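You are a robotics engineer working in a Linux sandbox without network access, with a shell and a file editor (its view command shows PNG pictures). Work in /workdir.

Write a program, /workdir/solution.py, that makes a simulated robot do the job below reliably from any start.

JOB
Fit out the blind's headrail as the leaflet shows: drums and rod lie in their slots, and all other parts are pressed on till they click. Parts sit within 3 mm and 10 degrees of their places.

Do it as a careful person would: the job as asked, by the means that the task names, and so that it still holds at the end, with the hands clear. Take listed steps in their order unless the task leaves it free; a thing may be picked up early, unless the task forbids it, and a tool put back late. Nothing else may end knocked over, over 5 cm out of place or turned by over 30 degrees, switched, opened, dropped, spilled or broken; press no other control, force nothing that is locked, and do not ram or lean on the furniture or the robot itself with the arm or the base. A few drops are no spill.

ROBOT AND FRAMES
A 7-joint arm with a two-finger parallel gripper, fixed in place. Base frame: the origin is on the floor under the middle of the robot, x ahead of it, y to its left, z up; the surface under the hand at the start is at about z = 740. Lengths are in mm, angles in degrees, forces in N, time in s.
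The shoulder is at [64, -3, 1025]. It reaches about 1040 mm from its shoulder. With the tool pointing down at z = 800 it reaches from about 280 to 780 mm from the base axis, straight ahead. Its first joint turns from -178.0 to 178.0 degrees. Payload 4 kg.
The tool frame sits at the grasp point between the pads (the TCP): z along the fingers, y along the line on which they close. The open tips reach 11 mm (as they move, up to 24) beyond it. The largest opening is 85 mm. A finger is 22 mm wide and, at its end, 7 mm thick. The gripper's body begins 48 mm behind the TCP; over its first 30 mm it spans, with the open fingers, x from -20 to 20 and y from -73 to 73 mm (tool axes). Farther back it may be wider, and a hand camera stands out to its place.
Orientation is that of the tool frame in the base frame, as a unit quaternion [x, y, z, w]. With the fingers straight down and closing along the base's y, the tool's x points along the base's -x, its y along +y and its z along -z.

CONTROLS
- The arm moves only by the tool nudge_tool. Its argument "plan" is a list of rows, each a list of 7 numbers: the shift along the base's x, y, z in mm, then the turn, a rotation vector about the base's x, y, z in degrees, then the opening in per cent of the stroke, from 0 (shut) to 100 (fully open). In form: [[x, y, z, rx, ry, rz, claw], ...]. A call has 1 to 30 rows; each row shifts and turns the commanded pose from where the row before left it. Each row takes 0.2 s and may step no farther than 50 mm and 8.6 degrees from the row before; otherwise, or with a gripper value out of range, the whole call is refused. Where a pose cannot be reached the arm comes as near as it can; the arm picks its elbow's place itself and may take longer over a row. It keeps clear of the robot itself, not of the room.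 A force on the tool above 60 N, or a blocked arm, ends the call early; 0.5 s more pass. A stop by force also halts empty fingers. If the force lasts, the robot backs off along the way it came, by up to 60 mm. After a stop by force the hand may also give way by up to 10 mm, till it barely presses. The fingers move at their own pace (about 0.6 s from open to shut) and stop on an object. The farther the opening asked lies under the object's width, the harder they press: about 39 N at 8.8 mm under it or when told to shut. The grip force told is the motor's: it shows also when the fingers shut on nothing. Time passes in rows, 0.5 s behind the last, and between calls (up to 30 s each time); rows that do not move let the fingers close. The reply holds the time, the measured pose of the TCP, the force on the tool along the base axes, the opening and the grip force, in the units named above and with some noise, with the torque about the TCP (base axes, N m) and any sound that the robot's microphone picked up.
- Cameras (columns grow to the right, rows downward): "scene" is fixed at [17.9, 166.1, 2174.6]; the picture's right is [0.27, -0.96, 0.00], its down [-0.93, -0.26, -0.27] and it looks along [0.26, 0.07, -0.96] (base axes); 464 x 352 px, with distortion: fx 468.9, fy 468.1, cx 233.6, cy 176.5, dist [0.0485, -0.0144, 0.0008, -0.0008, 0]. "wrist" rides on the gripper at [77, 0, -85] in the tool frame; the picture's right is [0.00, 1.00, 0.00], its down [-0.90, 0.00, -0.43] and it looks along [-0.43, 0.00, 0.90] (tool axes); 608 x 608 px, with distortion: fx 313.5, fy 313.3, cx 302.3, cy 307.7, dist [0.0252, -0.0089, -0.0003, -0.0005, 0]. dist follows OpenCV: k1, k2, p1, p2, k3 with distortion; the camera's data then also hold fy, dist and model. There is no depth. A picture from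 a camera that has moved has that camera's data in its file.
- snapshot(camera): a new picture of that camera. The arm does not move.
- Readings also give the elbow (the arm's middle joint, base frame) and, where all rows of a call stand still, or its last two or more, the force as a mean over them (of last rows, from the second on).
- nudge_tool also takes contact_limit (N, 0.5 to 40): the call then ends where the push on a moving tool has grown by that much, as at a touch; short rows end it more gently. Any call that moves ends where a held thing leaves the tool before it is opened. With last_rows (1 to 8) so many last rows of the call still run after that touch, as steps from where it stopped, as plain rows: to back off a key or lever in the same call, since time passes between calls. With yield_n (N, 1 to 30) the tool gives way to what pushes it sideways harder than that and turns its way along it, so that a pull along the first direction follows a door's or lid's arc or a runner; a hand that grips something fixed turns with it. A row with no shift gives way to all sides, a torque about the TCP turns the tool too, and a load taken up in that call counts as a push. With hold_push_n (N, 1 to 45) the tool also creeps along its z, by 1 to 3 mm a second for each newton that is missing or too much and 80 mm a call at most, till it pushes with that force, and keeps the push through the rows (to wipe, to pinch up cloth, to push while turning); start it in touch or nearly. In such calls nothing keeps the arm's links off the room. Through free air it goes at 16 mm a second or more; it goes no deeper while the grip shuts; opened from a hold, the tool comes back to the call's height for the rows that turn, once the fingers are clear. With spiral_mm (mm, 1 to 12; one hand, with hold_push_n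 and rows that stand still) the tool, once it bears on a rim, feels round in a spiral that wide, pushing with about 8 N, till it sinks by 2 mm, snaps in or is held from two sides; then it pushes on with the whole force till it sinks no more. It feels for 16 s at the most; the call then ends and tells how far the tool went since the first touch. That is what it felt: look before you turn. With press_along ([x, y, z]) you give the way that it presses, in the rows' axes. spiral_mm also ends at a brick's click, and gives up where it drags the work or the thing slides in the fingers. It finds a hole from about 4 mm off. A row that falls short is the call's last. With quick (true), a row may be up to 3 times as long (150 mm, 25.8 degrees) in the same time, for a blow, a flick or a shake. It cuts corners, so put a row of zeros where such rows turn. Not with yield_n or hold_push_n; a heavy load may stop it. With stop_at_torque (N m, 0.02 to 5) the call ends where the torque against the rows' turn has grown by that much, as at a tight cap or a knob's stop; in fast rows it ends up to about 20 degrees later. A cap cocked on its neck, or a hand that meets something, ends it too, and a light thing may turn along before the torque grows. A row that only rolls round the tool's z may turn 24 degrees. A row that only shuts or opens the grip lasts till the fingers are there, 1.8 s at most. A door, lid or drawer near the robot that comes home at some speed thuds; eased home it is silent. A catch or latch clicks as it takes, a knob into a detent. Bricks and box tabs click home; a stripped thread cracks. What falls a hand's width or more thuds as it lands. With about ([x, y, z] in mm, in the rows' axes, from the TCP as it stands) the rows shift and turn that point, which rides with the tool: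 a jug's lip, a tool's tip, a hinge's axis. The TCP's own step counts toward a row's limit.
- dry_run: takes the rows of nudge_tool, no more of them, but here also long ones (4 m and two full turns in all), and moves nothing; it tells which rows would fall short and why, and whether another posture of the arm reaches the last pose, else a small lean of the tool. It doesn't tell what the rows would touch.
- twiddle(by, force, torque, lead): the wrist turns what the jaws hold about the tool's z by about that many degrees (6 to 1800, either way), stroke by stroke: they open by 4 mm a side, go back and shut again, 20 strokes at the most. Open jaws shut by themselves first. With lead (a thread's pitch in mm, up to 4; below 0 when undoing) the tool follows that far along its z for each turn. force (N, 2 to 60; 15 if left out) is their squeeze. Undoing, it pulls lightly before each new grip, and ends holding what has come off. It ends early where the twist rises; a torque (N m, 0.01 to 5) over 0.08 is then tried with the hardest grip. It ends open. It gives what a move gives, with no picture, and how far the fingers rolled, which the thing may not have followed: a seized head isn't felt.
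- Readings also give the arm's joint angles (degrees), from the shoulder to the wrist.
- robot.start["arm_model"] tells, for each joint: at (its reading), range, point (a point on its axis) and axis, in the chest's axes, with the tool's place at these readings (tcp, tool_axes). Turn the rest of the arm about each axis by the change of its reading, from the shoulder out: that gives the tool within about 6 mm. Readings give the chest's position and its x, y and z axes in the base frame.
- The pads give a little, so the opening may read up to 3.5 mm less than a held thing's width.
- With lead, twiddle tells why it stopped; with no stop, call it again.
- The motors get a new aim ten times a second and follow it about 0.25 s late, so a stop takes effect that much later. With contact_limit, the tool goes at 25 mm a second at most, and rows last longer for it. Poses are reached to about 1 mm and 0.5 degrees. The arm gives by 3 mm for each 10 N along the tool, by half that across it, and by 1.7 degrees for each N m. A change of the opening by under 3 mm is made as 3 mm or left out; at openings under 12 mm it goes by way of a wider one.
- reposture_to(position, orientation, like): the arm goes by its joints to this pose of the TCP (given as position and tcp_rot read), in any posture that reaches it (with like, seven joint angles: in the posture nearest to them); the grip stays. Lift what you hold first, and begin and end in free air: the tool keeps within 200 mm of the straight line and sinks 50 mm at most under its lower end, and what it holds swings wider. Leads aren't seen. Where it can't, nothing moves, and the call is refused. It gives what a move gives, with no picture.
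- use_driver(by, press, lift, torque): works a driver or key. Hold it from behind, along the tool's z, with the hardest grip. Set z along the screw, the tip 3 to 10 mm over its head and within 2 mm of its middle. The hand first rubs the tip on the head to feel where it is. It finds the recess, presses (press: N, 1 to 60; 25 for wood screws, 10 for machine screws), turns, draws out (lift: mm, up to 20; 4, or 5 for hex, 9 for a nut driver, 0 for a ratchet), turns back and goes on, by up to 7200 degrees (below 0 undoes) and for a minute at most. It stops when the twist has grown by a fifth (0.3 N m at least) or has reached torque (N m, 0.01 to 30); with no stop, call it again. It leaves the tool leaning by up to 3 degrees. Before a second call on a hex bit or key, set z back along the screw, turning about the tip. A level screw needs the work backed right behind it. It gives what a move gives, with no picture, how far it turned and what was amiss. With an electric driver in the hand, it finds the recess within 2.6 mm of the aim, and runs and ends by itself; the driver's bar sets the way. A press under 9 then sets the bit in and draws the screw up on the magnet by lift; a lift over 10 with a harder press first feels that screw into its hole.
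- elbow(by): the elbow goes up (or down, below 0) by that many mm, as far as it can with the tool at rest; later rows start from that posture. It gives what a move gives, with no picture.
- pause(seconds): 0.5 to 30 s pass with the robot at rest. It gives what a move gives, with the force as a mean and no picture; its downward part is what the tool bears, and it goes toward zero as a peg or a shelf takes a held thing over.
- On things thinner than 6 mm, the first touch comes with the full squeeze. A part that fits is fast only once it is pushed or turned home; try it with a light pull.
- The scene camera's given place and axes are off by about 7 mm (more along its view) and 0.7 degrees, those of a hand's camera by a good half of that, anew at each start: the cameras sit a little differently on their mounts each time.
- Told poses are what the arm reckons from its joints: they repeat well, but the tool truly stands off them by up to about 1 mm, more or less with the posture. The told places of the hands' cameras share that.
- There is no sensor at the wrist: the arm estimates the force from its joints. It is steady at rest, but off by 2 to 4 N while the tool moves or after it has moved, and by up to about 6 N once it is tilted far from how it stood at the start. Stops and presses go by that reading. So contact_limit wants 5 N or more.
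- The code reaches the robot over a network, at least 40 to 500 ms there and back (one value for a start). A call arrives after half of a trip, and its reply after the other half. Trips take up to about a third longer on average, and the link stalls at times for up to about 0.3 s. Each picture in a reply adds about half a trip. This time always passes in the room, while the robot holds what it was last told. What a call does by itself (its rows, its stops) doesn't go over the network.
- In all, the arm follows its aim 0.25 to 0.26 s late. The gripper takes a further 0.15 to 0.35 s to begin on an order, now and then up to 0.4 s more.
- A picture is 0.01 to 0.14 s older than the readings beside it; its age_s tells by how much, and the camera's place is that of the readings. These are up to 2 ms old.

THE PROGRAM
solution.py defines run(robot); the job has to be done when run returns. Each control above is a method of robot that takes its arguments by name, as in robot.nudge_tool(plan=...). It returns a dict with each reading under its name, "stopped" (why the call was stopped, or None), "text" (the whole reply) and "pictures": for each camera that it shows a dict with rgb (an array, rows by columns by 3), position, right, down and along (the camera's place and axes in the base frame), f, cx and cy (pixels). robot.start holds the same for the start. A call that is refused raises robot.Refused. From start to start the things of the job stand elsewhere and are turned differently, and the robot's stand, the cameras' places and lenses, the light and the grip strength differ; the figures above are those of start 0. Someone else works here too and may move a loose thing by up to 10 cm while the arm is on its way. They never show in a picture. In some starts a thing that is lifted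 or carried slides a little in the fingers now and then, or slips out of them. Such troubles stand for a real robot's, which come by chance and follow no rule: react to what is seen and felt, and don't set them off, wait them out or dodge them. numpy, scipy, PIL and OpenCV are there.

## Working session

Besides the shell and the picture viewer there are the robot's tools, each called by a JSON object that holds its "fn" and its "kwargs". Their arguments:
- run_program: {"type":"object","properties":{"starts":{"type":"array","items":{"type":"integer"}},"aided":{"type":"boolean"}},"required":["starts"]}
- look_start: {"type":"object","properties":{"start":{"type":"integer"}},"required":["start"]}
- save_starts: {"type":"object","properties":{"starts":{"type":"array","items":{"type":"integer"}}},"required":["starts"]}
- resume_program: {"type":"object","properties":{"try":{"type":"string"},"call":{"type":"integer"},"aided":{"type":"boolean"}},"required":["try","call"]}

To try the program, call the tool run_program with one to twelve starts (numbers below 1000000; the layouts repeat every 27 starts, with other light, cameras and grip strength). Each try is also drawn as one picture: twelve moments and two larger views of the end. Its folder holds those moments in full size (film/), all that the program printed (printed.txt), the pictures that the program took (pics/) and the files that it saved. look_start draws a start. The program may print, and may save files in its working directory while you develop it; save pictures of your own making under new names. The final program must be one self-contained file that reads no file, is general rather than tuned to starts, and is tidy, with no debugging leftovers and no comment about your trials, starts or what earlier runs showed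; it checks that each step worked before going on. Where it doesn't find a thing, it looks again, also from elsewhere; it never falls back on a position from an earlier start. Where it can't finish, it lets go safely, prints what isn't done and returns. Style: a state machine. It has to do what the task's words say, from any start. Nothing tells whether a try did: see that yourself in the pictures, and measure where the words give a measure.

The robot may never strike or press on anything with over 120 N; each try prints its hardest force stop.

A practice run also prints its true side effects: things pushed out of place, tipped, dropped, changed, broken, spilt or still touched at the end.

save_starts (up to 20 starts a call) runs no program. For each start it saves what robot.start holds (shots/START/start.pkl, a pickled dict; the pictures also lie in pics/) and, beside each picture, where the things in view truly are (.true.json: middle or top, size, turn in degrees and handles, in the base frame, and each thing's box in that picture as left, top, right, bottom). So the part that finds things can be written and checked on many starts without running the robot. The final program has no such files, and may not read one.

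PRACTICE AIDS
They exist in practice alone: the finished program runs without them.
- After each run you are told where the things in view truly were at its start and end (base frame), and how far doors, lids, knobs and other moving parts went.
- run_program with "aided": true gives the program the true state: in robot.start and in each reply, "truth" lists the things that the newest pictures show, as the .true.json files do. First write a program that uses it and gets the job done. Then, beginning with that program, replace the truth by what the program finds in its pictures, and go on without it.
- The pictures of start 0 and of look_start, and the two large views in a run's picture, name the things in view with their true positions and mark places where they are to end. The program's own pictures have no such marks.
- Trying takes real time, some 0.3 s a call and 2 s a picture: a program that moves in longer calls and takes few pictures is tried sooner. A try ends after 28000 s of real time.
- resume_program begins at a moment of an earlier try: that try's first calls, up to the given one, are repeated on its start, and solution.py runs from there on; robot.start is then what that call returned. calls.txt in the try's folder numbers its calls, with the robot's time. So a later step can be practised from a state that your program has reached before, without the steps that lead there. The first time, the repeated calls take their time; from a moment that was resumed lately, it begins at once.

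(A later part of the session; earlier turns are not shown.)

```bash
cd /workdir && cat src/40_parts.py src/45_heights.py
```

```text
# --------------------------------------------------------------------------- finding the parts

@dataclass(eq=False)
class Kind:
    """A kind of part."""
    name: str
    shape: Shape
    colour: tuple               # some tints, see likeness()
    seats: list                 # where its origin belongs, in the rail's frame
    reversible: bool = True     # it may be turned by half a turn about its z
    pressed: bool = True        # it clicks home
    plain: bool = True          # it has one colour all over
    leeway: float = 96          # a greater turn in the fingers could not be told by sight
    least_edges: float = 0.45   # the share of its edges that shows in the fingers in any light

    @property
    def symmetries(self):
        return [np.eye(4), turn(Z * 180)][:1 + self.reversible]

    def weight_centre(self):
        volumes = [ConvexHull(piece.reshape(-1, 3)).volume for piece in self.shape.pieces]
        return np.average([piece.mean((0, 1)) for piece in self.shape.pieces], 0, volumes)

    def ups(self):
        """Its own axes that point up when it rests on a level top."""
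        hull, ups = ConvexHull(self.shape.corners), []
        for plane in hull.equations:
            if all(angle_between(-plane[:3], up) > 2 for up in ups):
                foot = hull.points[hull.points @ plane[:3] + plane[3] > -0.01]
                flat = self.resting(-plane[:3])
                outline = cv2.convexHull(apply(flat, foot)[:, :2].astype(np.float32))
                if cv2.pointPolygonTest(outline, apply(flat, self.weight_centre)[:2], True) > 1.2:
                    ups.append(-plane[:3])
        return ups

    def distinct_ups(self):
        return [up for k, up in enumerate(self.ups) if not self.reversible
                or all(angle_between(up * [-1, -1, 1], other) > 2 for other in self.ups[:k])]

    def resting(self, up):
        """Its pose with this axis up, its middle over the origin and its underside at z = 0."""
        pose = inv(frame(np.zeros(3), up, X if abs(up[0]) < 0.9 else Z))
        middle = apply(pose, self.shape.centre)
        return shift(-middle[:2], -apply(pose, self.shape.corners)[:, 2].min()) @ pose


GREY = ((-.33, -.25, .28, .34, -.023, .045, .033, -.038, .029),
        (-.55, -.23, .26, .34, -.038, .046, .043, -.036, .030))
RED = ((-.30, .60, .10, .34, -.090, .111, .103, .038, .080),)
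YELLOW = ((.07, -.12, -.11, .35, -.030, .029, .058, -.026, .048),)
BLUE = ((-.46, -.52, .67, .46, -.026, .109, -.009, -.065, .046),)
GREEN = ((-.10, -.63, -.10, .35, .015, .080, .080, .034, .040),)
ORANGE = ((-.32, .21, -.68, .47, -.094, .037, .228, -.102, .153),)
WOOD = ((-.47, .00, .01, .31, -.026, .034, .064, -.042, .040),
        (-.02, -.02, .04, .16, -.031, .032, .042, -.039, .033))
FIXTURES = ((.28, -.21, .20, .27, -.018, .033, .040, -.031, .032),
            (.00, -.05, -.06, .34, -.035, .035, .042, -.046, .052))
COLOURS = [RED, BLUE, GREEN, ORANGE, YELLOW, GREY]

CRADLE = Kind('drum cradle', cradle_shape(), GREY, [(x, 0, RAIL_FLOOR) for x in DRUM_SEATS])
GEAR = Kind('tilt gear', gear_shape(), GREY, [(GEAR_SEAT, 0, RAIL_FLOOR)], reversible=False, plain=False)
LOCK = Kind('cord lock', lock_shape(), RED, [(LOCK_SEAT, 0, RAIL_FLOOR)], plain=False)
DRUM = Kind('ladder drum', drum_shape(), YELLOW, [(x, 0, RAIL_FLOOR + 8.2) for x in DRUM_SEATS],
            pressed=False, leeway=20, least_edges=0.28)
ROD = Kind('tilt rod', Shape([box(-217, 217, -2.95, 2.95, 0, 5.9)], 3), GREY, [(-12.5, 0, RAIL_FLOOR + 18.5)],
           pressed=False, leeway=0)
CLIP = Kind('drum clip', clip_shape(), BLUE, [(x, 0, RAIL_FLOOR + 17.3) for x in DRUM_SEATS])
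BRACE = Kind('end brace', brace_shape(), GREEN, [(x, 0, RAIL_FLOOR) for x in BRACE_SEATS])
HOOK = Kind('valance hook', hook_shape(), ORANGE, [(x, -26.8, RAIL_TOP - 18) for x in HOOK_SEATS],
            reversible=False)
ORDER = [CRADLE, GEAR, LOCK, DRUM, ROD, CLIP, BRACE, HOOK]
SMALL = [kind for kind in ORDER if kind is not ROD]

ON_TABLE = (5, 5, 0.05, 0.01, 0.01, 15)     # how freely a part may be shifted and turned in a fit
AS_SEEN = (1, 1, 1, 1, 1, 1)
ANYHOW = (5, 5, 5, 10, 10, 10)
AS_GRIPPED = (1, 0.3, 0.4, 0.3, 0.4, 0.3)


@dataclass
class Match:
    """How well a picture bears out a part: a merit to compare, and two shares of at most 1."""
    merit: float
    edges: float
    colour: float
    shading: float = 0.0

    @property
    def good(self):
        return self.edges > 0.45 and self.colour > 0.15


@dataclass(eq=False)
class Part:
    kind: Kind
    pose: np.ndarray
    match: Match = None
    clarity: float = 0.0        # 1 if it was seen in full from 200 mm
    examined: bool = False      # all ways that it could lie were compared from near by
    rough: bool = False         # its pose is good enough to take it, but not to fit it
    seat: tuple = None          # the seat that it was put in

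    @property
    def body(self):
        return self.kind.shape, self.pose

    @property
    def middle(self):
        return apply(self.pose, self.kind.shape.centre)

    @property
    def up(self):
        return self.pose[2, :3]


def distinct(parts, tolerance=4):
    """The parts without those that lie nearly like an earlier one."""
    kept = []
    for part in parts:
        if all(norm(difference(part.pose @ symmetry, other.pose) * [1, 1, 1, 0.5, 0.5, 0.5]) > tolerance
               for other in kept if other.kind is part.kind for symmetry in part.kind.symmetries):
            kept.append(part)
    return kept


def likeness(image, tints):
    """The log likelihood of each pixel under the best of some tints. A pixel holds log brightness,
    red over green and blue over green, relative to the table; a tint is the mean of these and the
    lower triangle of their spread."""
    values = []
    for tint in tints:
        spread = np.zeros((3, 3))
        spread[np.tril_indices(3)] = tint[3:]
        whiten = np.c_[inv(spread), -inv(spread) @ tint[:3]]
        distance = cv2.transform(cv2.transform(image, whiten) ** 2, np.ones((1, 3)))
        values.append(-4.5 * np.log1p(distance / 6) - np.float32(np.log(spread.diagonal()).sum()))
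    return np.max(values, axis=0)


def disc(size):
    return cv2.getStructuringElement(cv2.MORPH_ELLIPSE, (2 * int(size / 2) + 1,) * 2)


class Window:
    """A piece of a view round a point, over which the image of a shape is slid."""

    def __init__(self, evidence, shape, spot, odds):
        self.view, self.shape, self.scale = evidence.view, shape, evidence.scale(spot)
        self.pixel, self.zoom = self.view.project(spot), min(1.0, 0.7 / self.scale)
        self.half = int(1.4 * shape.radius * self.scale * self.zoom) + 2
        warp = np.c_[np.eye(2), (2 * self.half + 0.5) / self.zoom - self.pixel - 0.5]
        size = (int(round((4 * self.half + 1) / self.zoom)),) * 2
        image = np.dstack([cv2.warpAffine(image, warp, size) for image in (odds, evidence.grain)])
        image = cv2.resize(image, (4 * self.half + 1,) * 2, interpolation=cv2.INTER_AREA)
        self.image = cv2.GaussianBlur(image, (0, 0), 0.7)

    def cells(self, pixels):
        return (pixels - self.pixel) * self.zoom + self.half

    def scores(self, pose):
        """For each cell that the shape's middle is slid to: how well its outline fits the colours,
        and its edges those of the picture."""
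        view, shape = self.view, self.shape
        outline = np.zeros((2 * self.half + 1,) * 2, np.float32)
        for piece in shape.pieces:
            corners = self.cells(view.project(apply(pose, piece.reshape(-1, 3))))
            cv2.fillConvexPoly(outline, cv2.convexHull((corners * 8).round().astype(np.int32)), 1, shift=3)
        stencil = outline[..., None] * np.float32([0.25 / (self.scale * self.zoom) ** 2, 0, 0, 0])
        _, pixels, normals, length = Edges(view, shape, pose, behind_hand=False).place(pose)
        column, row = np.clip(self.cells(pixels).round().astype(int), 0, 2 * self.half).T
        across = np.c_[np.zeros(len(row)), np.ones(len(row)), normals ** 2 @ [1, -1], 2 * normals.prod(1)]
        np.add.at(stencil, (row, column), across * (length * shape.step / self.scale)[:, None])
        return cv2.matchTemplate(self.image, stencil, cv2.TM_CCORR)

    def slide(self, pose):
        """The best score of a pose when it is slid about at its height, and the pose there."""
        middle = apply(pose, self.shape.centre)
        _, score, _, cell = cv2.minMaxLoc(self.scores(shift(self.view.at_height(self.pixel, middle[2]) - middle) @ pose))
        place = self.view.at_height(self.pixel + np.subtract(cell, self.half) / self.zoom, middle[2])
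        return score, shift(place - middle) @ pose


def tumbled(kind, sights, spot, rail):
    """The likeliest poses of a part near a spot that lies anyhow, on the table or in the rail. The
    sights are pairs of evidence from different sides and its odds for the part's colour."""
    def search(turns, spot, reach, step):
        windows = [Window(evidence, kind.shape, spot, 0.5 * odds) for evidence, odds in sights]
        places = spot + grid(*[span(-reach, reach, step)] * 2, span(-reach, reach, 1.5 * step))
        inside = (abs(apply(inv(rail), places)[:, :2]) < (RAIL_END, RAIL_INSIDE)).all(1)
        heights = places[:, 2] - TABLE - RAIL_FLOOR * inside
        cells, found = [window.cells(window.view.project(places))[None] for window in windows], []
        for pose in turns:
            pose = shift(spot - apply(pose, kind.shape.centre)) @ pose
            scores = sum(read(window.scores(pose), at)[0] for window, at in zip(windows, cells))
            scores[heights < spot[2] - apply(pose, kind.shape.corners)[:, 2].min() - 4] = -np.inf
            found.append((scores.max(), Part(kind, shift(places[scores.argmax()] - spot) @ pose)))
        return [part for _, part in sorted(found, key=lambda guess: -guess[0])]

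    ups = [turn(Z * 137.5 * k) @ turn(Y * np.degrees(np.arccos(z))) for k, z in enumerate(span(-1, 1, 0.016))]
    turns = [rail @ turn(Z * yaw) @ up.T for up in ups for yaw in range(0, 360, 18)
             if up[0, 2] > -0.1 or not kind.reversible]
    nudges = [turn(vector) for vector in grid(*[(-6, 0, 6)] * 3)]
    return [search([nudge @ part.pose for nudge in nudges], part.middle, 4, 1)[0]
            for part in distinct(search(turns, np.r_[spot[:2], TABLE + 46], 34, 2)[:150], 7)[:24]]


class Evidence:
    """What a view tells of parts. Its odds run from -1 to 1 for each colour and pixel."""

    def __init__(self, view, wood, hidden, fixtures):
        self.view, self.hidden = view, hidden
        mix = np.array([[1 / 3] * 3, [1, -1, 0], [0, -1, 1]])
        image = cv2.transform(view.logarithm, np.c_[mix, -mix @ wood])
        ground = likeness(image, WOOD) + 1
        ground = np.where(fixtures, np.maximum(ground, likeness(image, FIXTURES)), ground)
        odds = [likeness(image, colour) - ground for colour in COLOURS]
        rival = np.maximum(np.max(odds, axis=0) - 2, 0)
        self.odds = {colour: np.clip((own - rival) / 2, -1, 1) * ~hidden for colour, own in zip(COLOURS, odds)}

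    def scale(self, point):
        """Pixels per mm at a point."""
        return self.view.focal[0] / max(self.view.local(point)[2], 20)

    def clarity(self, part):
        """How near and how fully the view would show a part: 1 for all of it from 200 mm."""
        view = self.view
        points = apply(part.pose, part.kind.shape.surface[0][::20])
        column, row = view.project(points[view.frames(points)]).round().astype(int).T
        share = (~self.hidden[row, column]).sum() / len(points)
        return share ** 2 * 200 / norm(part.middle - view.eye)

    def blobs(self, colour, explained):
        """The middles of the patches in a colour that nothing explains and that could be parts."""
        mask = ((self.odds[colour] > 0.2) & ~explained).astype(np.uint8)
        mask = cv2.morphologyEx(cv2.morphologyEx(mask, cv2.MORPH_OPEN, np.ones((2, 2))), cv2.MORPH_CLOSE, disc(5))
        widest = 70 * self.view.focal[0] / max(self.view.eye[2] - TABLE - 30, 100)
        vast = cv2.boxFilter(mask.astype(np.float32), -1, (int(widest),) * 2) > 0.9
        mask[cv2.dilate(vast.astype(np.uint8), np.ones((int(1.15 * widest),) * 2)) > 0] = 0
        _, _, stats, middles = cv2.connectedComponentsWithStats(mask)
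        areas = [area / self.scale(self.view.at_height(middle, TABLE + 15)) ** 2
                 for area, middle in zip(stats[1:, cv2.CC_STAT_AREA], middles[1:])]
        return [middles[k + 1] for k in np.argsort(areas)[::-1] if areas[k] > 130]

    def odds_left(self, colour, explained):
        return np.where(explained, np.minimum(self.odds[colour], 0), self.odds[colour])

    def stands_out(self, part, explained):
        """Whether a part's colour ends at its outline."""
        around = self.view.cover([part.body], 9) & ~self.view.cover([part.body], 4) & ~explained
        return (self.odds[part.kind.colour][around] > 0.2).sum() < 0.3 * around.sum()

    def grain(self):
        """How much the picture speaks for an edge, and for its direction at the doubled angle."""
        dx, dy = (cv2.Sobel(self.view.tone, cv2.CV_32F, *order, scale=1 / 8) for order in ((1, 0), (0, 1)))
        energy = (dx * dx + dy * dy).sum(2) + 0.02 ** 2
        return np.dstack([0.4 * (1 - 0.02 ** 2 / energy) - 0.2, (dx * dx - dy * dy).sum(2) / energy,
                          2 * (dx * dy).sum(2) / energy]).astype(np.float32)

    def judge(self, part, odds, others):
        """How well a part's edges, colour and shading match the picture."""
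        view, (shape, pose) = self.view, part.body
        edges = Edges(view, shape, pose, others)
        points, normals = apply(pose, shape.surface[0]), shape.surface[1] @ pose[:3, :3].T
        facing = (unit(view.eye - points) * normals).sum(1)
        seen = facing > 0.05
        seen[seen] = view.shows(points[seen], [part.body, *others, *view.hand])
        if seen.sum() < 20 or not len(edges):
            return Match(0, 0, 0)
        pixels = view.project(points[seen])[None]
        area = facing[seen] * shape.step ** 2
        colour = read(odds, pixels)[0] @ area
        length = edges.place(pose)[3] * shape.step / self.scale(part.middle)
        support = edges.support(pose)
        ways, light = shape.daylight
        sky = np.maximum(ways @ pose[2, :3], 0) @ light[:, seen]
        tone, weight = read(view.tone, pixels)[0].mean(1), np.sqrt(area)
        model = np.c_[np.ones(len(sky)), sky / 10, normals[seen, :2]] * weight[:, None]
        gains = np.linalg.solve(model.T @ model + np.diag([0, 1e-3, 0.05, 0.05]) * area.sum(),
                                model.T @ (tone * weight))
        unexplained = ((tone * weight - model @ gains) ** 2).sum() / area.sum()
        shading = np.sign(gains[1]) * np.log((np.cov(tone, aweights=area, bias=True) + 1e-4) / (unexplained + 1e-4))
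        merit = (support - 0.35) @ length + 0.25 * colour + 0.2 * area.sum() * shading
        return Match(merit, support @ length / length.sum(), colour / area.sum(), shading)

    def refine(self, part, others, spread=ON_TABLE, axes=None, odds=None):
        """The part fitted to the edges near where it is thought to be."""
        reaches = np.maximum(np.array([3, 2, 1, 0]) * min(self.scale(part.middle), 2.5), 1.5)
        part = Part(part.kind, fit([self.view], *part.body, spread, axes, others, reaches)[0])
        part.match = self.judge(part, self.odds[part.kind.colour] if odds is None else odds, others)
        return part

    def fitness(self, part, slides):
        """For each of many shifts of a part: how well its edges and its colour fit the picture."""
        view, (shape, pose) = self.view, part.body
        edges = Edges(view, shape, pose)
        points, normals = apply(pose, shape.surface[0][::6]), shape.surface[1][::6] @ pose[:3, :3].T
        facing = (unit(view.eye - points) * normals).sum(1)
        seen = facing > 0.1
        seen[seen] = view.shows(points[seen], [part.body])
        if not len(edges) or not seen.any():
            return np.full(len(slides), -np.inf)
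        world, _, across, length = edges.place(pose)
        weights = np.c_[np.ones(len(world)), across ** 2 @ [1, -1], 2 * across.prod(1)] * length[:, None]
        grain = (read(self.grain, view.project(world + slides[:, None])) * weights).sum((1, 2))
        colour = read(self.odds[part.kind.colour], view.project(points[seen] + slides[:, None])) @ facing[seen]
        return grain / self.scale(part.middle) + 0.6 * shape.step * colour

    def held_part(self, part, others):
        """A part in the fingers, searched for how it may have slid and turned between the pads."""
        view, tool = self.view, self.view.tool
        slides = apply(turn(Y * -32), grid(span(-14, 14, 0.6), [0], span(-12, 20, 2.7))) @ tool[:3, :3].T
        pivot, guesses = tool @ shift(0, 0, tip_depth(view.opening) - 10), []
        angles = np.r_[-96:-24:6, -24:25:4, 30:97:6]
        for angle in angles[abs(angles) <= part.kind.leeway]:
            pose = pivot @ turn(Y * angle) @ inv(pivot) @ part.pose
            score = self.fitness(Part(part.kind, pose), slides)
            guesses += [(score[k] - 0.2 * abs(angle), shift(slides[k]) @ pose) for k in np.argsort(score)[-4:]]
        unmoved = self.refine(part, others, AS_GRIPPED, tool)
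        poses = [unmoved.pose]
        for _, pose in sorted(guesses, key=lambda guess: -guess[0]):
            if len(poses) < 14 and all(norm(difference(pose, other)) > 4.5 for other in poses):
                poses.append(pose)
        size = (view.cover([unmoved.body]) & ~self.hidden).sum() + 1

        def score(seen):
            colour = self.odds[part.kind.colour][view.cover([seen.body])].sum() / size
            change = difference(part.pose, seen.pose)
            surprise = 0 if seen is unmoved else 0.04 + 0.001 * norm(change[3:])
            return seen.match.edges + 0.6 * colour - surprise - 0.004 * norm(seen.middle - part.middle)

        slid = (3, 0.3, 3, 0.3, min(6, part.kind.leeway + 0.1), 0.3)
        return max([unmoved] + [self.refine(Part(part.kind, pose), others, slid, tool) for pose in poses], key=score)

    def identify(self, kinds, pixel, others, explained):
        """Of some kinds of one colour, the parts at rest on the table that explain a blob, best first."""
        odds, guesses = self.odds_left(kinds[0].colour, explained), []
        for kind in kinds:
            window = Window(self, kind.shape, self.view.at_height(pixel, TABLE + 12), odds)
            for up in kind.distinct_ups:
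                circle, kept = 180 if kind.reversible and abs(up[2]) > 0.99 else 360, []
                slid = [window.slide(raised(turn(Z * yaw) @ kind.resting(up), TABLE)) for yaw in range(0, circle, 10)]
                for score, pose in sorted(slid, key=lambda guess: -guess[0]):
                    if len(kept) < circle / 90 and all(norm(difference(pose, k)[3:]) > 25 for k in kept):
                        kept.append(pose)
                        guesses.append((score, len(kept) == 1, Part(kind, pose)))
        guesses.sort(key=lambda guess: -guess[0])
        parts = sorted((self.refine(part, others, odds=odds) for rank, (_, first, part) in enumerate(guesses)
                        if rank < 8 or first and rank < 24), key=lambda part: -part.match.merit)
        parts += [self.refine(Part(part.kind, turned(part.pose, Z * yaw, part.middle)), others, odds=odds)
                  for part in parts[:3] for yaw in (-5, 5)]
        return distinct(sorted(parts, key=lambda part: -part.match.merit))

# ----------------------------------------------------------------------------------- obstacles

class Heights:
    """A map of the height of the table and of the bodies on it, round a point."""

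    def __init__(self, bodies, centre, size, cell, floor=TABLE):
        self.corner, self.cell = np.asarray(centre[:2]) - size / 2, cell
        self.top = np.full((int(size / cell) + 1,) * 2, floor, np.float32)
        self.grown = {}
        for shape, pose in bodies:
            if abs(apply(pose, shape.centre)[:2] - centre[:2]).max() < size / 2 + shape.radius:
                for piece, planes in zip(shape.pieces, shape.planes):
                    self.add(apply(pose, piece.reshape(-1, 3)), planes @ inv(pose))

    def add(self, corners, planes):
        cells = (corners[:, :2] - self.corner) / self.cell
        low = np.clip(np.floor(cells.min(0)), 0, len(self.top)).astype(int)
        high = np.clip(np.ceil(cells.max(0)) + 1, 0, len(self.top)).astype(int)
        if (high > low).all():
            mask = np.zeros(high - low, np.uint8)
            outline = cv2.convexHull(((cells - low)[:, ::-1] * 8).round().astype(np.int32))
            cv2.fillConvexPoly(mask, outline, 1, shift=3)
            places = (np.argwhere(mask) + low) * self.cell + self.corner
            roofs = planes[planes[:, 2] > 0.3]
            height = (-(places @ roofs[:, :2].T + roofs[:, 3]) / roofs[:, 2]).min(1, initial=corners[:, 2].max())
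            window = self.top[low[0]:high[0], low[1]:high[1]]
            window[mask > 0] = np.maximum(window[mask > 0], height)

    def at(self, values, points):
        cells = np.clip(((points[:, :2] - self.corner) / self.cell + 0.5).astype(int), 0, len(self.top) - 1)
        return values[cells[:, 0], cells[:, 1]]

    def gap(self, points, margin):
        """How far some points could sink before they come within a margin of something."""
        if margin not in self.grown:
            self.grown[margin] = cv2.dilate(self.top, disc(2 * round(margin / self.cell)))
        return (points[:, 2] - self.at(self.grown[margin], points)).min()

    def settle(self, pose, reach, width):
        """The pose in which a bar comes to rest that reaches so far to either side of its middle."""
        along = span(1, reach, 2)
        left, right = (np.max([self.at(self.top, apply(pose, grid(side * along, [y], [0])))
                               for y in (-width, 0, width)], axis=0) for side in (-1, 1))
        slopes = (right - left[:, None]) / (along + along[:, None])
        middles = right - slopes * along
        return (raised(pose, middles.max() - pose[2, 3])
                @ turn(Y * -np.degrees(np.arctan(slopes.flat[middles.argmax()]))))

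    def elbow_room(self, points):
        """How far each point lies from the nearest thing that stands on the table."""
        bare = (self.top <= TABLE).astype(np.uint8)
        return self.at(cv2.distanceTransform(bare, cv2.DIST_L2, 5), points) * self.cell
```

```bash
cd /workdir && cat src/47_world.py src/55_pilot.py
```

```text
class World:
    """What is known of the things on the table."""

    def __init__(self):
        self.rail = self.leaflet = self.wood = None
        self.parts = []             # without the one in the hand
        self.footings = []          # places where parts were seen to lie on the table

    def bodies(self, without=None):
        return [(RAIL, self.rail), (RESTS, self.rail), (LEAFLET, self.leaflet)] + [
            part.body for part in self.parts if part is not without]

    def near(self, point, without=None):
        """The bodies that could hide something at a point."""
        return [(shape, pose) for shape, pose in self.bodies(without)
                if norm(apply(pose, shape.centre) - point) < shape.radius + 90]

    def heights(self, centre, size, cell, without=None, floor=TABLE):
        """Until the leaflet is found, it could stand anywhere."""
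        if self.leaflet is None:
            return Heights([], centre, size, cell, TABLE + LEAFLET.corners[:, 2].max())
        return Heights(self.bodies(without) + [(LEAFLET_SPACE, self.leaflet)], centre, size, cell, floor)

    def loose(self, kind):
        return [part for part in self.parts if part.kind is kind and part.seat is None]

    def open_seats(self, kinds=ORDER):
        filled = {(part.kind, part.seat) for part in self.parts}
        return [(kind, seat) for kind in kinds for seat in kind.seats if (kind, seat) not in filled]

    def missing(self, kind):
        return len(self.loose(kind)) < len(self.open_seats([kind]))

    def on_rail(self, point):
        return (abs(apply(inv(self.rail), point)[:2]) < (RAIL_END + 10, 42)).all()

    def ground(self):
        """Places that are surely on the table, as they lie well between things that stood on it."""
        holders = apply(self.rail, grid((-RAIL_END, RAIL_END), (-65, 130), [0]))
        sides = ConvexHull(np.vstack([holders, *self.footings])[:, :2]).equations
        spots = apply(self.rail, grid(span(-500, 500, 15), span(-300, 300, 15), [0]))
        return spots[(spots[:, :2] @ sides[:, :2].T + sides[:, 2]).max(1) < -20]

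    def learn_wood(self, views):
        spots = apply(self.rail, grid(span(-400, 400, 20), span(-160, 140, 20), [0]))
        self.wood = np.median(np.vstack([
            read(view.logarithm, view.project(spots)[None])[0][view.shows(spots, self.bodies() + view.hand)]
            for view in views]), axis=0)

    def evidence(self, view, held=()):
        return Evidence(view, self.wood, view.cover([*view.hand, *held], 3),
                        view.cover(self.bodies()[:2], 2))

    def explained(self, view, colour):
        """The pixels in which known things account for a colour. A part may have fallen on fitted ones."""
        return view.cover([(LEAFLET, self.leaflet)] + [
            part.body for part in self.parts if not (part.seat and part.kind.plain) or part.kind.colour is colour], 3)

    def observe(self, view, held=()):
        """Bring the loose parts up to date with a view. Held is a list with the body in the hand."""
        evidence = self.evidence(view, held)
        wanted = [kind for kind in SMALL if len(self.open_seats([kind])) > sum(shape is kind.shape for shape, _ in held)]
        self.parts = [part for part in self.parts if part.seat or part.kind in (*wanted, ROD)]
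        for part in [part for kind in wanted for part in self.loose(kind)]:
            self.review(evidence, part)
        explained = view.cover(self.bodies()[2:], 3)
        for colour in COLOURS:
            kinds, tried = [kind for kind in wanted if kind.colour is colour], []
            while kinds and (pixels := [pixel for pixel in evidence.blobs(colour, explained) if
                                        self.within_range(view, pixel) and all(norm(pixel - p) > 6 for p in tried)]):
                tried.append(pixels[0])
                spot = view.at_height(pixels[0], TABLE + 15)
                part = evidence.identify(kinds, pixels[0], self.near(spot), explained)[0]
                part.clarity = evidence.clarity(part)
                if self.credible(part) and evidence.stands_out(part, explained):
                    self.parts.append(part)
                    self.footings += [part.middle] * bool(part.match.edges > 0.6)
                    explained |= view.cover([part.body], 3)

    def study(self, part, views):
        """Find a part anew, by comparing the likeliest ways for it to lie in all of some close
        views. Tells whether it is there."""
        self.parts.remove(part)
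        colour, others = part.kind.colour, self.near(part.middle)
        kinds = [kind for kind in SMALL if kind.colour is colour and self.open_seats([kind])]
        sights, rivals = [], [part] * (not part.rough)
        for view in views:
            evidence, explained = self.evidence(view), self.explained(view, colour)
            sights.append((evidence, evidence.odds_left(colour, explained)))
            rivals += evidence.identify(kinds, view.project(part.middle), others, explained)[:4]

        def verdict(rival, spread):
            seen = [evidence.refine(rival, others, spread, odds=odds) for evidence, odds in sights]
            best = max(seen, key=lambda one: one.match.merit)
            best.match = Match(*np.mean([astuple(one.match) for one in seen], axis=0))
            best.clarity, best.examined, best.rough = 0.9, True, spread is AS_SEEN
            return best

        found = [verdict(rival, ON_TABLE) for rival in distinct(rivals) if self.clash(rival) < 0.03]
        if len(views) > 1 and not any(one.match.edges > 0.6 and one.match.good for one in found):
            for rival in tumbled(part.kind, sights, part.middle, self.rail):
                rival.pose, _ = fit(views, *rival.body, ANYHOW, None, others, (6, 4, 3, 2, 1.5))
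                found += [verdict(rival, AS_SEEN)] if self.clash(rival) < 0.1 else []
        found = [one for one in found if one.match.good and one.match.edges > 0.55 * one.rough]
        if found:
            self.parts.append(max(found, key=lambda one: one.match.merit * (one.match.edges - 0.1 * one.rough)))
        return bool(found)

    def suspect(self, view, kind, point, empty_spots):
        """Take the largest patch of a kind's colour on the rail near a point for such a part."""
        for pixel in self.evidence(view).blobs(kind.colour, self.explained(view, kind.colour)):
            spot = view.at_height(pixel, TABLE + 45)
            if (self.on_rail(spot) and norm((spot - point)[:2]) < 120
                    and sum(norm((spot - empty)[:2]) < 20 for empty in empty_spots) < 2):
                self.parts.append(Part(kind, shift(spot - kind.shape.centre), Match(0, 0, 0), rough=True))
                return

    def within_range(self, view, pixel):
        """Whether a pixel shows the table, and from near enough."""
        spot = view.at_height(pixel, TABLE + 15)
        x, y, _ = apply(inv(self.rail), spot)
        return abs(x) < 660 and y > -245 and norm(spot - view.eye) < 520 and view.frames(spot, 20)

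    def clash(self, part):
        """The share of a part's surface that would lie within the fixtures."""
        points = apply(inv(self.rail) @ part.pose, part.kind.shape.surface[0][::10])
        return (RAIL.contains(points) | RESTS.contains(points)).mean()

    def credible(self, part):
        """Whether a part is there. Over the fixtures, whose shadows are grey, more proof is needed."""
        if self.clash(part) > 0.03 and (part.kind.colour is GREY or part.match.colour < 0.5):
            return False
        return part.clarity > 0.15 and part.match.edges > 0.3 and part.match.colour > 0.15

    def review(self, evidence, part):
        """Keep a part where a view bears it out, else forget it so that it is found anew."""
        clarity = evidence.clarity(part)
        if clarity > max(0.35, 0.5 * part.clarity):
            seen = evidence.refine(part, self.near(part.middle, part), AS_SEEN if part.rough else ON_TABLE)
            if seen.match.good:
                if clarity > 0.8 * part.clarity or norm(seen.middle - part.middle) > 4:
                    part.pose, part.match, part.clarity = seen.pose, seen.match, clarity
            elif clarity > 0.9 * part.clarity or seen.match.colour < 0:
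                self.parts.remove(part)

    def steel(self, view):
        """About 1 on steel, however it shines, and 0 on wood and on the things that are known."""
        blue = ((view.logarithm - self.wood) @ [-1, 0, 1] / 0.35).astype(np.float32)
        return np.clip(blue, -0.3, 1.2) * ~view.cover([(RAIL, self.rail), *self.bodies()[2:], *view.hand], 3)

    def locate_rod(self, views):
        """Find the rod anew by its top face. The first view has to show it. Its height is that at
        which the other views show it, and at which each of its halves rests on something."""
        self.parts = [part for part in self.parts if part.kind is not ROD]
        images = [(view, self.steel(view)) for view in views]
        score, bar = search_bar(images[:1], apply(self.rail, [0, 60, 22]), 2, 434, (0,), 5)
        if score < 0.3:
            return None
        things = self.heights(bar[:3, 3], 800, 2)

        def steel(poses, line):
            points = np.array([apply(pose, line) for pose in poses])
            return sum(read(image, view.project(points)).mean(1) for view, image in images)

        def gaps(pose):
            return np.array([things.gap(apply(pose, grid(side * span(0, 217, 4), [0], [-6])), 4) for side in (-1, 1)])

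        ends = views[0].project(apply(bar, [-217 * X, 217 * X]))
        left, right = ([views[0].at_height(end, TABLE + h) for h in span(6, 66, 2)] for end in ends)
        poses = [frame((a + b) / 2, np.cross(b - a, bar[:3, 1]), b - a) for a in left for b in right]
        inner, outer = (grid(span(-200, 200, 10), across, [0]) for across in ((-2, 0, 2), (-6, -5, 5, 6)))
        bar = poses[np.argmax(steel(poses, inner) - steel(poses, outer) - [0.03 * norm(gaps(pose), 1) for pose in poses])]
        poses, tips = [bar @ shift(x, 0, 0) for x in span(-60, 60, 0.5)], grid([-1, 1], [0], [0])
        inner, outer = (np.vstack([tips * (217 + side * x) for x in span(1, 15, 1)]) for side in (-1, 1))
        bar = poses[np.argmax(steel(poses, inner) - steel(poses, outer))]
        for _ in range(4 if abs(gaps(bar)).max() < 7 else 0):
            left, right = gaps(bar)
            bar = raised(bar, -(left + right) / 2) @ turn(Y * np.degrees((right - left) / 350))
        bar = bar @ shift(0, 0, -6)
        pose, support = fit(views, ROD.shape, bar, (2, 3, 0.02, 0.01, 0.01, 1), bar, self.bodies(), (3, 2, 2, 1.5))
        self.parts.append(Part(ROD, pose, Match(0, support.mean(), score)))
        return self.parts[-1]

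    def locate_rod_in_rail(self, views, aside=(), least_edges=0):
        """The rod hardly shows in the rail, so the ways in which it could rest there are compared:
        in its seat, shifted onto the tilt gear or the cord lock, and with its ends so far aside."""
        self.parts = [part for part in self.parts if part.kind is not ROD]
        seat, things = self.rail @ shift(ROD.seats[0]), self.heights(self.rail[:3, 3], 640, 0.5)
        poses = [seat] + [things.settle(seat @ shift(x, 0, 0), 217, 2) for x in (5, 10, -8)]
        poses += [things.settle(seat @ shift(0, (a + b) / 2, 0) @ turn(Z * np.degrees((b - a) / 434)), 217, 2)
                  for a, b in itertools.product(aside, aside)]
        fits = [fit(views, ROD.shape, pose, (2, 0.5 + (k > 3), 1.5, 0.01, 0.2, 0.1), seat, self.bodies(), (3, 2, 2, 1.5))
                for k, pose in enumerate(poses)]
        best = np.argmax([support.mean() + 0.05 * (k == 0) for k, (_, support) in enumerate(fits)])
        pose, support = fits[best]
        if support.mean() >= least_edges:
            self.parts.append(Part(ROD, pose, Match(0, support.mean(), 0), examined=True, rough=True) if best
                              else Part(ROD, seat, seat=ROD.seats[0]))

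class Pilot:
    """Takes the hand, and what it holds, through free air."""

    FLOOR = TABLE + 50          # a part that has been moved unseen could stand this high
    NOTHING = np.empty((0, 3))

    def __init__(self, arm, world):
        self.arm, self.world, self.kinematics = arm, world, arm.kinematics

    def clear(self, heights, joints, load, pose=None):
        """Whether the forearm, the hand and its load keep off everything in a posture."""
        tool, points, _ = self.kinematics.forward(joints)
        hand = np.vstack([*gripper_skin(round(self.arm.opening)), load])
        forearm = np.linspace(points[3], points[5], 8)[:, None] + grid(*[(-45, 0, 45)] * 2, [-55])
        return heights.gap(np.vstack([apply(tool if pose is None else pose, hand), *forearm]), 8) > 12

    def legs(self, heights, start, end, load):
        """The postures at which a clear way by the joints is cut into nearly straight legs."""
        path = np.linspace(start, end, int(abs(end - start).max() / 3) + 2)
        if not all(self.clear(heights, joints, load) for joints in path[1:]):
            return None
        places = np.array([self.kinematics.forward(joints)[0][:3, 3] for joints in path])
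        stops, first = [], 0
        for last in range(2, len(path)):
            bow = places[first:last + 1] - np.linspace(places[first], places[last], last - first + 1)
            if norm(bow, axis=1).max() > 90 or bow[:, 2].min() < -25:
                first = last - 1
                stops.append(path[first])
        return stops + [end]

    def route(self, heights, end, load):
        """The postures on a clear way, for which the shoulder draws the hand up if need be."""
        start, lift = self.arm.joints, np.array([0, -1, 0, 0, 0, 0.5, 0])
        if not self.clear(heights, end, load):
            return None
        for first, last in ((0, 0), (8, 0), (0, 8), (8, 8), (18, 18), (30, 30), (45, 45)):
            corners = [start] + [start + first * lift] * (first > 0) + [end + last * lift] * (last > 0) + [end]
            stops = []
            for a, b in zip(corners, corners[1:]):
                legs = self.legs(heights, a, b, load) if b[1] > self.kinematics.limits[1, 0] else None
                if legs is None:
                    break
                stops += legs
            else:
                return stops
        return None

    def direct(self, heights, goal, then, load):
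        """A path straight to a pose, raised where it has to be, if the arm's posture allows it."""
        hand = np.vstack([*gripper_skin(round(self.arm.opening)), load])
        for path in straight_paths(self.arm.aim, goal):
            lifts = [0] + [max(24 - heights.gap(apply(pose, hand), 30), 0) for pose in path[:-1]] + [0]
            lifts = np.max([lifts, lifts[1:] + [0], [0] + lifts[:-1]], axis=0)
            path = [raised(pose, lift) for pose, lift in zip([self.arm.aim, *path], lifts)] + [goal]
            postures, strain = self.kinematics.follow(self.arm.joints, [*path, *then])
            if strain < 1.6 and lifts.max() < 120 and all(
                    self.clear(heights, joints, load, pose) for joints, pose in zip(postures[1:], path[1:])):
                return path
        return None

    def travel(self, goal, then=(), load=NOTHING):
        """Go to a pose, in a posture that suits the path to follow. Tells whether the arm got there."""
        arm, heights = self.arm, self.world.heights(np.zeros(3), 2400, 4, floor=self.FLOOR)
        path = self.direct(heights, goal, then, load)
        if path and (not arm.move(*path) or norm(difference(arm.pose, goal)) < 6):
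            return not arm.stopped
        joints, _ = self.kinematics.posture(goal, then)
        stops = self.route(heights, joints, load) if joints is not None else None
        return stops is not None and all(map(arm.swing, stops[:-1])) and arm.swing(joints, goal)

    def over(self, tool, load=NOTHING, clearance=24, floor=FLOOR):
        """The pose straight above another in which the hand and its load are clear of everything."""
        points = apply(tool, np.vstack([*gripper_skin(round(self.arm.opening)), load]))
        gap = self.world.heights(tool[:3, 3], 800, 3, floor=floor).gap(points, 12)
        return raised(tool, max(clearance - gap, 0))

    def rise(self, load=NOTHING):
        """Go straight up into free air."""
        return self.arm.move(self.over(self.arm.aim, load), pace=12)

    def viewpoints(self, target, distance, turns=(0, 40, -40, 90, -90), leans=(0, 15, -15, 30, -30, 45), way=None):
        """Tool poses from which the hand camera has a target clear of the fingers, easiest first.
        The fingers lean along a way, by default away from the robot."""
        way = unit((target - self.kinematics.shoulder) * [1, 1, 0]) if way is None else way
        eye = self.arm.mount.pose[:3, 3]
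        for lean, yaw in sorted(itertools.product(leans, turns), key=lambda o: 15 * leans.index(o[0]) + 4 * turns.index(o[1])):
            pose = turn(np.cross(way, Z) * lean) @ turn(Z * yaw) @ frame(np.zeros(3), -Z, way)
            pose = shift(target - apply(pose, eye + distance * unit([-0.14, 0, 1]))) @ pose
            if self.kinematics.posture(pose)[1] < 1.5:
                yield pose

    def look_at(self, target, distance, **ways):
        """A view of a target from about this far, or from farther where that is blocked."""
        for farther in (0, 60, 140):
            for pose in self.viewpoints(target, distance + farther, **ways):
                if self.travel(pose):
                    return self.arm.look()
        return None
```

```bash
cd /workdir && cat src/50_arm.py src/20_view.py
```

```text
# ----------------------------------------------------------------------------------------- arm

class Kinematics:
    """The arm's joints and the tool's pose, from the model that the robot tells."""

    def __init__(self, start):
        model = start['arm_model']
        chest = np.eye(4)
        chest[:3] = np.c_[np.transpose(start['chest axes']), start['chest position']]
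        self.zero, self.limits = np.array(model['at']), np.array(model['range'])
        self.limits[0] = -135, 100      # the robot's body stands behind the arm, to its left
        self.points = apply(chest, model['point'])
        self.axes = unit(model['axis']) @ chest[:3, :3].T
        axes = np.array(model['tool_axes'])
        self.tool = chest @ frame(model['tcp'], axes[2], axes[0])
        self.shoulder = self.points[1]
        self.wrist = apply(inv(self.tool), self.points[5])

    def forward(self, joints):
        """The tool's pose, and the place and axis of each joint."""
        rotation, offset, points, axes = np.eye(3), np.zeros(3), [], []
        for axis, point, angle in zip(self.axes, self.points, np.radians(joints - self.zero)):
            points.append(rotation @ point + offset)
            axes.append(rotation @ axis)
            rotation = rotation @ cv2.Rodrigues(axis * angle)[0]
            offset = points[-1] - rotation @ point
        pose = np.eye(4)
        pose[:3] = np.c_[rotation, offset]
        return pose @ self.tool, np.array(points), np.array(axes)

    def solve(self, goal, joints):
        """The joints near these that reach a pose with the upper arm's roll kept, or None."""
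        joints, free = np.array(joints, float), [0, 1, 3, 4, 5, 6]
        for _ in range(30):
            pose, points, axes = self.forward(joints)
            error = np.r_[(goal - pose)[:3, 3] / 300,
                          cv2.Rodrigues(goal[:3, :3] @ pose[:3, :3].T)[0].ravel()]
            if norm(error) < 1e-3:
                return (joints + 180) % 360 - 180
            rates = np.c_[np.cross(axes, pose[:3, 3] - points) / 300, axes][free].T
            step = rates.T @ np.linalg.solve(rates @ rates.T + 1e-3 * np.eye(6), error)
            joints[free] += np.degrees(step * min(1, 0.8 / abs(step).max()))
        return None

    def strain(self, joints):
        """How awkward a posture is: near a limit, stretched out, or with a straight wrist."""
        if joints is None:
            return np.inf
        room = np.minimum(joints - self.limits[:, 0], self.limits[:, 1] - joints)
        if room.min() < 4 or joints[3] < 12:
            return np.inf
        return (np.maximum(20 - room, 0).sum() + max(35 - joints[3], 0)
                + max(20 - abs(joints[5]), 0) + 0.2 * abs(joints[2])) / 20

    def within_reach(self, goal):
        wrist = apply(goal, self.wrist) - self.shoulder
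        return norm(wrist) < 730 and norm(wrist[:2]) > 230

    def follow(self, joints, path):
        """The postures along a path of poses, and the greatest strain on it."""
        postures, strain = [], self.strain(joints)
        for pose in path:
            joints, before = self.solve(pose, joints), joints
            strain = max(strain, self.strain(joints))
            if strain == np.inf or abs(joints - before).max() > 50:
                return postures, np.inf
            postures.append(joints)
        return postures, strain

    def posture(self, goal, then=()):
        """The easiest joints for a pose from which the arm can go on along a path, and their strain."""
        best = None, np.inf
        if all(self.within_reach(pose) for pose in (goal, *then)):
            wrist = apply(goal, self.wrist) - self.points[0]
            heading = np.degrees(np.arctan2(wrist[1], wrist[0])) * self.axes[0, 2]
            for roll in (0, 25, -25, 50, -50):
                joints = self.solve(goal, [heading, 35, roll, 85, 0, 60, 0])
                if joints is None:
                    continue
                flipped = (joints * [1, 1, 1, 1, 1, -1, 1] + [0, 0, 0, 0, 180, 0, 180] + 180) % 360 - 180
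                for joints in (joints, self.solve(goal, flipped)):
                    if self.strain(joints) < best[1]:
                        best = min(best, (joints, self.follow(joints, then)[1]), key=lambda option: option[1])
                if best[1] < 0.3 + 0.01 * abs(roll):
                    break
        return best


def straight_paths(start, end):
    """Poses along the straight line between two, turning the short way round and the long way."""
    line = [pose[:3, 1] * [1, 1, 0] for pose in (start, end)]
    short = np.degrees(np.arctan2(np.cross(*line)[2], np.dot(*line)))
    for yaw in (short, short - 360 * np.sign(short)):
        way = difference(start, moved(end, np.r_[0, 0, 0, -yaw * Z]))
        count = int(max(norm(way[:3]) / 60, (abs(yaw) + norm(way[3:])) / 15)) + 1
        yield [moved(moved(start, share * way), np.r_[0, 0, 0, share * yaw * Z])
               for share in np.arange(1, count + 1) / count]


class Arm:
    """The robot's controls, and what its last reply told."""

    STROKE = 85.2

    def __init__(self, robot):
        self.robot, self.kinematics = robot, Kinematics(robot.start)
        self.claw, self.clicks = 100.0, 0
        self.note(robot.start)
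        self.aim = self.pose        # the commanded pose, from which the rows count
        self.mount = Mount(self.pose, robot.start['pictures']['wrist'])

    def note(self, reply):
        self.pose = shift(reply['position'])
        self.pose[:3, :3] = Rotation.from_quat(reply['tcp_rot']).as_matrix()
        self.joints, self.opening = np.array(reply['joint angles']), reply['opening']
        self.force = np.array(reply.get('mean force', reply['force']))
        self.stopped = reply['stopped']
        self.clicks += sum(reply['text'].count(word) for word in ('snap', 'click'))

    def run(self, steps, **options):
        """Run rows of shifts and turns. Tells whether they ran to their end."""
        for first in range(0, len(steps), 30):
            rows = [[float(value) for value in (*step, self.claw)] for step in steps[first:first + 30]]
            self.note(self.robot.nudge_tool(plan=rows, **options))
            for step in steps[first:first + 30]:
                self.aim = moved(self.aim, np.asarray(step, float))
            if self.stopped:
                self.aim = self.pose
                return False
        return True

    def move(self, *path, pace=30, rest=0, **options):
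        """Go straight from pose to pose, by at most pace mm a row. The commanded pose creeps away
        from the sum of the rows, the more the longer they are, so the readings correct it."""
        steps = []
        for start, goal in zip((self.aim, *path), path):
            way = difference(start, goal)
            count = int(max(norm(way[:3]) / pace, norm(way[3:]) / 6)) + 1
            steps += [way / count] * count
        finished = self.run(steps + [np.zeros(6)] * rest, **options)
        trust = min(0.3 + norm(np.sum(np.abs(steps), 0) * [1, 1, 0.2, 5, 5, 5]) / 200, 1)
        self.aim = moved(self.aim, trust * difference(self.aim, self.pose))
        return finished

    def step(self, height, **options):
        """Go straight up, or down."""
        return self.move(raised(self.aim, height), **options)

    def align(self, goal):
        """Go straight over a pose, at the present height."""
        return self.move(raised(goal, self.aim[2, 3] - goal[2, 3]), rest=1)

    def set_fingers(self, opening):
        """Bring the fingers to an opening, or a little more. At 0 they shut on what is there."""
        self.claw = min(100 * opening / self.STROKE, 100)
        self.run([np.zeros(6)] * 2)
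        if self.opening < min(opening, self.STROKE) - 1.5:
            self.claw = min(self.claw + 100 * 3.2 / self.STROKE, 100)
            self.run([np.zeros(6)] * 2)

    def swing(self, joints, goal=None, halvings=3):
        """Go to a posture by the joints, in two halves if the whole way is refused. Tells whether
        the arm got there."""
        goal = self.kinematics.forward(joints)[0] if goal is None else goal
        try:
            self.note(self.robot.reposture_to(
                position=goal[:3, 3].tolist(), like=joints.tolist(),
                orientation=Rotation.from_matrix(goal[:3, :3]).as_quat().tolist()))
        except self.robot.Refused:
            return (halvings > 0 and self.swing((self.joints + joints) / 2, None, halvings - 1)
                    and self.swing(joints, goal, halvings - 1))
        arrived = norm(difference(self.pose, goal)) < 6
        self.aim = goal if arrived and not self.stopped else self.pose
        return arrived

    def look(self):
        """A new view from the hand. Its camera also tells the tool's pose more finely."""
        view = View(self.robot.snapshot(camera='wrist')['pictures']['wrist'], self.mount, self.opening)
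        self.pose = view.tool
        return view

# ------------------------------------------------------------------------------------ pictures

def camera_pose(picture):
    return frame(picture['position'], picture['along'], np.array(picture['right'], float))


class Mount:
    """Where the hand camera sits in the tool's frame: as told, and as calibrated."""

    def __init__(self, tool, picture):
        self.told = inv(tool) @ camera_pose(picture)
        self.pose = self.told.copy()


class View:
    """A picture freed of distortion. Views of the hand camera follow its calibration."""

    def __init__(self, picture, mount=None, opening=None):
        self.focal = np.array([picture['f'], picture.get('fy', picture['f'])])
        self.centre = np.array([picture['cx'], picture['cy']])
        lens = np.vstack([np.c_[np.diag(self.focal), self.centre], Z])
        rgb = np.asarray(picture['rgb'], np.uint8)
        self.size = rgb.shape[1::-1]
        maps = cv2.initUndistortRectifyMap(lens, np.array(picture.get('dist', np.zeros(5)), float),
                                           None, lens, self.size, cv2.CV_32FC1)
        self.rgb = cv2.remap(rgb, *maps, cv2.INTER_CUBIC, borderMode=cv2.BORDER_REPLICATE)
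        self.told, self.mount, self.opening = camera_pose(picture), mount, opening
        self.tool = self.told @ inv(mount.told) if mount else None

    @property
    def pose(self):
        return self.tool @ self.mount.pose if self.mount else self.told

    @property
    def eye(self):
        return self.pose[:3, 3]

    @property
    def hand(self):
        """The gripper as a list of bodies, that is, pairs of a shape and its pose."""
        return [(gripper_shape(round(self.opening, 1)), self.tool)] if self.mount else []

    def tone(self):
        return cv2.GaussianBlur(np.sqrt(self.rgb.astype(np.float32) / 255), (0, 0), 0.6)

    def soft(self):
        return cv2.GaussianBlur(self.tone.mean(2), (0, 0), 1.1)

    def logarithm(self):
        return np.log(cv2.GaussianBlur(self.rgb.astype(np.float32), (0, 0), 0.8) + 6)

    def local(self, points):
        pose = self.pose
        return (points - pose[:3, 3]) @ pose[:3, :3]

    def project(self, points):
        local = self.local(points)
        return local[..., :2] / np.maximum(local[..., 2:], 5) * self.focal + self.centre

    def rays(self, pixels):
        plane = (np.asarray(pixels, float) - self.centre) / self.focal
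        return np.insert(plane, 2, 1, axis=-1) @ self.pose[:3, :3].T

    def at_height(self, pixels, z):
        rays = self.rays(pixels)
        return self.eye + rays * (z - self.eye[2]) / np.minimum(rays[..., 2:], -1e-3)

    def frames(self, points, border=4):
        pixels = self.project(points)
        inside = (pixels > border) & (pixels < np.subtract(self.size, border + 1))
        return inside.all(-1) & (self.local(points)[..., 2] > 20)

    def shows(self, points, bodies=()):
        """Which points lie in the picture with none of these bodies before them."""
        shown = self.frames(points)
        for shape, pose in bodies:
            back = inv(pose)
            shown[shown] = ~shape.hides(apply(back, points[shown]), apply(back, self.eye))
        return shown

    def outline(self, piece, pose):
        """The convex outline of a piece in pixels, cut off just before the camera."""
        local = self.local(apply(pose, piece.reshape(-1, 3)))
        ahead, behind = local[local[:, 2] >= 10], local[local[:, 2] < 10]
        if not len(ahead):
            return None
        cuts = [a + (b - a) * (a[2] - 10) / (a[2] - b[2]) for a in ahead for b in behind]
        local = np.vstack([ahead, *cuts])
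        pixels = local[:, :2] / local[:, 2:] * self.focal + self.centre
        return cv2.convexHull(pixels.astype(np.float32))[:, 0]

    def cover(self, bodies, grow=0):
        """The pixels that these bodies cover."""
        mask = np.zeros(self.size[::-1], np.uint8)
        for shape, pose in bodies:
            for piece in shape.pieces:
                outline = self.outline(piece, pose)
                if outline is not None:
                    cv2.fillConvexPoly(mask, (outline * 8).round().astype(np.int32), 1, shift=3)
        return cv2.dilate(mask, np.ones((2 * grow + 1,) * 2, np.uint8)) > 0


def read(image, pixels, method=cv2.INTER_LINEAR):
    """An image's values at a 2-d array of pixel positions; 0 outside."""
    return cv2.remap(image, pixels.astype(np.float32), None, method)


# -------------------------------------------------------------------------------- edge fitting

class Edges:
    """The edges of a body that a view shows, matched with the steps of tone in the picture."""

    def __init__(self, view, shape, pose, others=(), within=np.inf, behind_hand=True):
        points, ways = shape.edges
        world = apply(pose, points)
        keep = norm(world - view.eye, axis=1) < within
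        keep[keep] = view.shows(world[keep], [(shape, pose), *others, *view.hand * behind_hand])
        self.view, self.points, self.ways = view, points[keep], ways[keep]

    def __len__(self):
        return len(self.points)

    def place(self, pose):
        """The points in the base frame and in the picture, and the edges' normals there."""
        world = apply(pose, self.points)
        pixels = self.view.project(world)
        along = self.view.project(world + self.ways @ pose[:3, :3].T) - pixels
        length = norm(along, axis=1) + 1e-9
        return world, pixels, np.c_[-along[:, 1], along[:, 0]] / length[:, None], length

    def match(self, pose, reach):
        """For each point: how far off the nearest strong step of tone lies, and its strength."""
        _, pixels, normals, _ = self.place(pose)
        steps = np.arange(-reach - 1.5, reach + 1.51, 0.5)
        line = pixels[:, None] + normals[:, None] * steps[:, None]
        aside = normals[:, None, ::-1] * [1, -1]
        profile = sum(read(self.view.tone, line + k * aside, cv2.INTER_CUBIC) for k in (-1, 0, 1)) / 3
        rise = norm(profile[:, 3:] - profile[:, :-3], axis=2)
        steps = (steps[3:] + steps[:-3])[1:-1] / 2
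        left, middle, right = rise[:, :-2], rise[:, 1:-1], rise[:, 2:]
        merit = np.minimum(middle, 0.15) * np.exp(-0.5 * (steps / (0.6 * reach)) ** 2)
        merit[(middle <= right) | (middle < left)] = 0
        best = np.arange(len(pixels)), merit.argmax(1)
        bend = np.minimum(left[best] - 2 * middle[best] + right[best], -1e-9)
        offsets = steps[best[1]] + 0.5 * np.clip(0.5 * (left[best] - right[best]) / bend, -1, 1)
        return offsets, np.where(merit[best] > 0, middle[best], 0)

    def equations(self, pose, reach):
        """The points, the pixels by which each moves across its edge per mm, offsets and weights."""
        world, pixels, normals, _ = self.place(pose)
        offsets, strength = self.match(pose, reach)
        view = self.view
        slope = np.c_[normals * view.focal, -(normals * (pixels - view.centre)).sum(1)]
        slope = (slope / view.local(world)[:, 2:]) @ view.pose[:3, :3].T
        return world, slope, offsets, np.clip((strength - 0.012) / 0.05, 0, 1)

    def sharpness(self, pose, offsets):
        """For each of many shifts of the body: how strongly the tone steps across its edges."""
        world, _, normals, _ = self.place(pose)
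        some = slice(None, None, len(world) // 400 + 1)
        pixels = self.view.project(world[some] + offsets[:, None])
        step = (read(self.view.soft, pixels + 2 * normals[some])
                - read(self.view.soft, pixels - 2 * normals[some]))
        return np.minimum(abs(step), 0.12).mean(1) * len(world)

    def support(self, pose):
        """For each point, from 0 to 1: how well the picture bears out the edge."""
        if not len(self):
            return np.zeros(0)
        offsets, strength = self.match(pose, 1.5)
        return np.clip((strength - 0.012) / 0.03, 0, 1) * np.exp(-0.5 * (offsets / 0.7) ** 2)


def jacobian(world, slope, pose):
    """Pixels of movement for a small shift and turn of a pose, in its own axes."""
    axes = pose[:3, :3]
    return np.c_[slope @ axes, np.radians(np.cross(world - pose[:3, 3], slope) @ axes)]


def robust_step(rows, offsets, weights, reach, strayed, spread):
    """The step that explains most offsets, for unknowns expected within a spread of 0."""
    prior = (0.8 / np.asarray(spread, float)) ** 2
    step = np.zeros(rows.shape[1])
    for scale in (0.6, 0.4, 0.3, 0.25, 0.25):
        share = weights / (1 + ((offsets - rows @ step) / (scale * reach)) ** 2)
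        step = np.linalg.solve(rows.T @ (rows * share[:, None]) + np.diag(prior),
                               rows.T @ (share * offsets) - prior * strayed)
    return step


def fit(views, shape, pose, spread, axes=None, others=(), reaches=(5, 3, 2, 1.5), within=np.inf):
    """Fit a body to the edges in some views. The spread tells how far it may be off in its six
    freedoms along these axes. Returns the pose and the support of its edges."""
    axes = np.eye(4) if axes is None else axes
    strayed, edges = np.zeros(6), []
    for count, reach in enumerate(reaches):
        if count % 2 == 0:
            edges = [e for e in (Edges(view, shape, pose, others, within) for view in views) if len(e)]
        if not edges:
            return pose, np.zeros(0)
        world, slope, offsets, weights = map(np.concatenate, zip(*[e.equations(pose, reach) for e in edges]))
        pivot = frame(apply(pose, shape.centre), axes[:3, 2], axes[:3, 0])
        step = robust_step(jacobian(world, slope, pivot), offsets, weights, reach, strayed, spread)
        strayed += step
        pose = pivot @ twist(step) @ inv(pivot) @ pose
    return pose, np.concatenate([e.support(pose) for e in edges])


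def seek(views, shape, poses, offsets, others=()):
    """Of some poses of a body, each under many shifts, the one whose edges are sharpest."""
    edges = [e for e in (Edges(view, shape, poses[len(poses) // 2], others) for view in views) if len(e)]
    if not edges:
        return poses[len(poses) // 2]
    scores = np.array([sum(e.sharpness(pose, offsets) for e in edges) for pose in poses])
    pose, offset = np.unravel_index(scores.argmax(), scores.shape)
    return shift(offsets[offset]) @ poses[pose]
```

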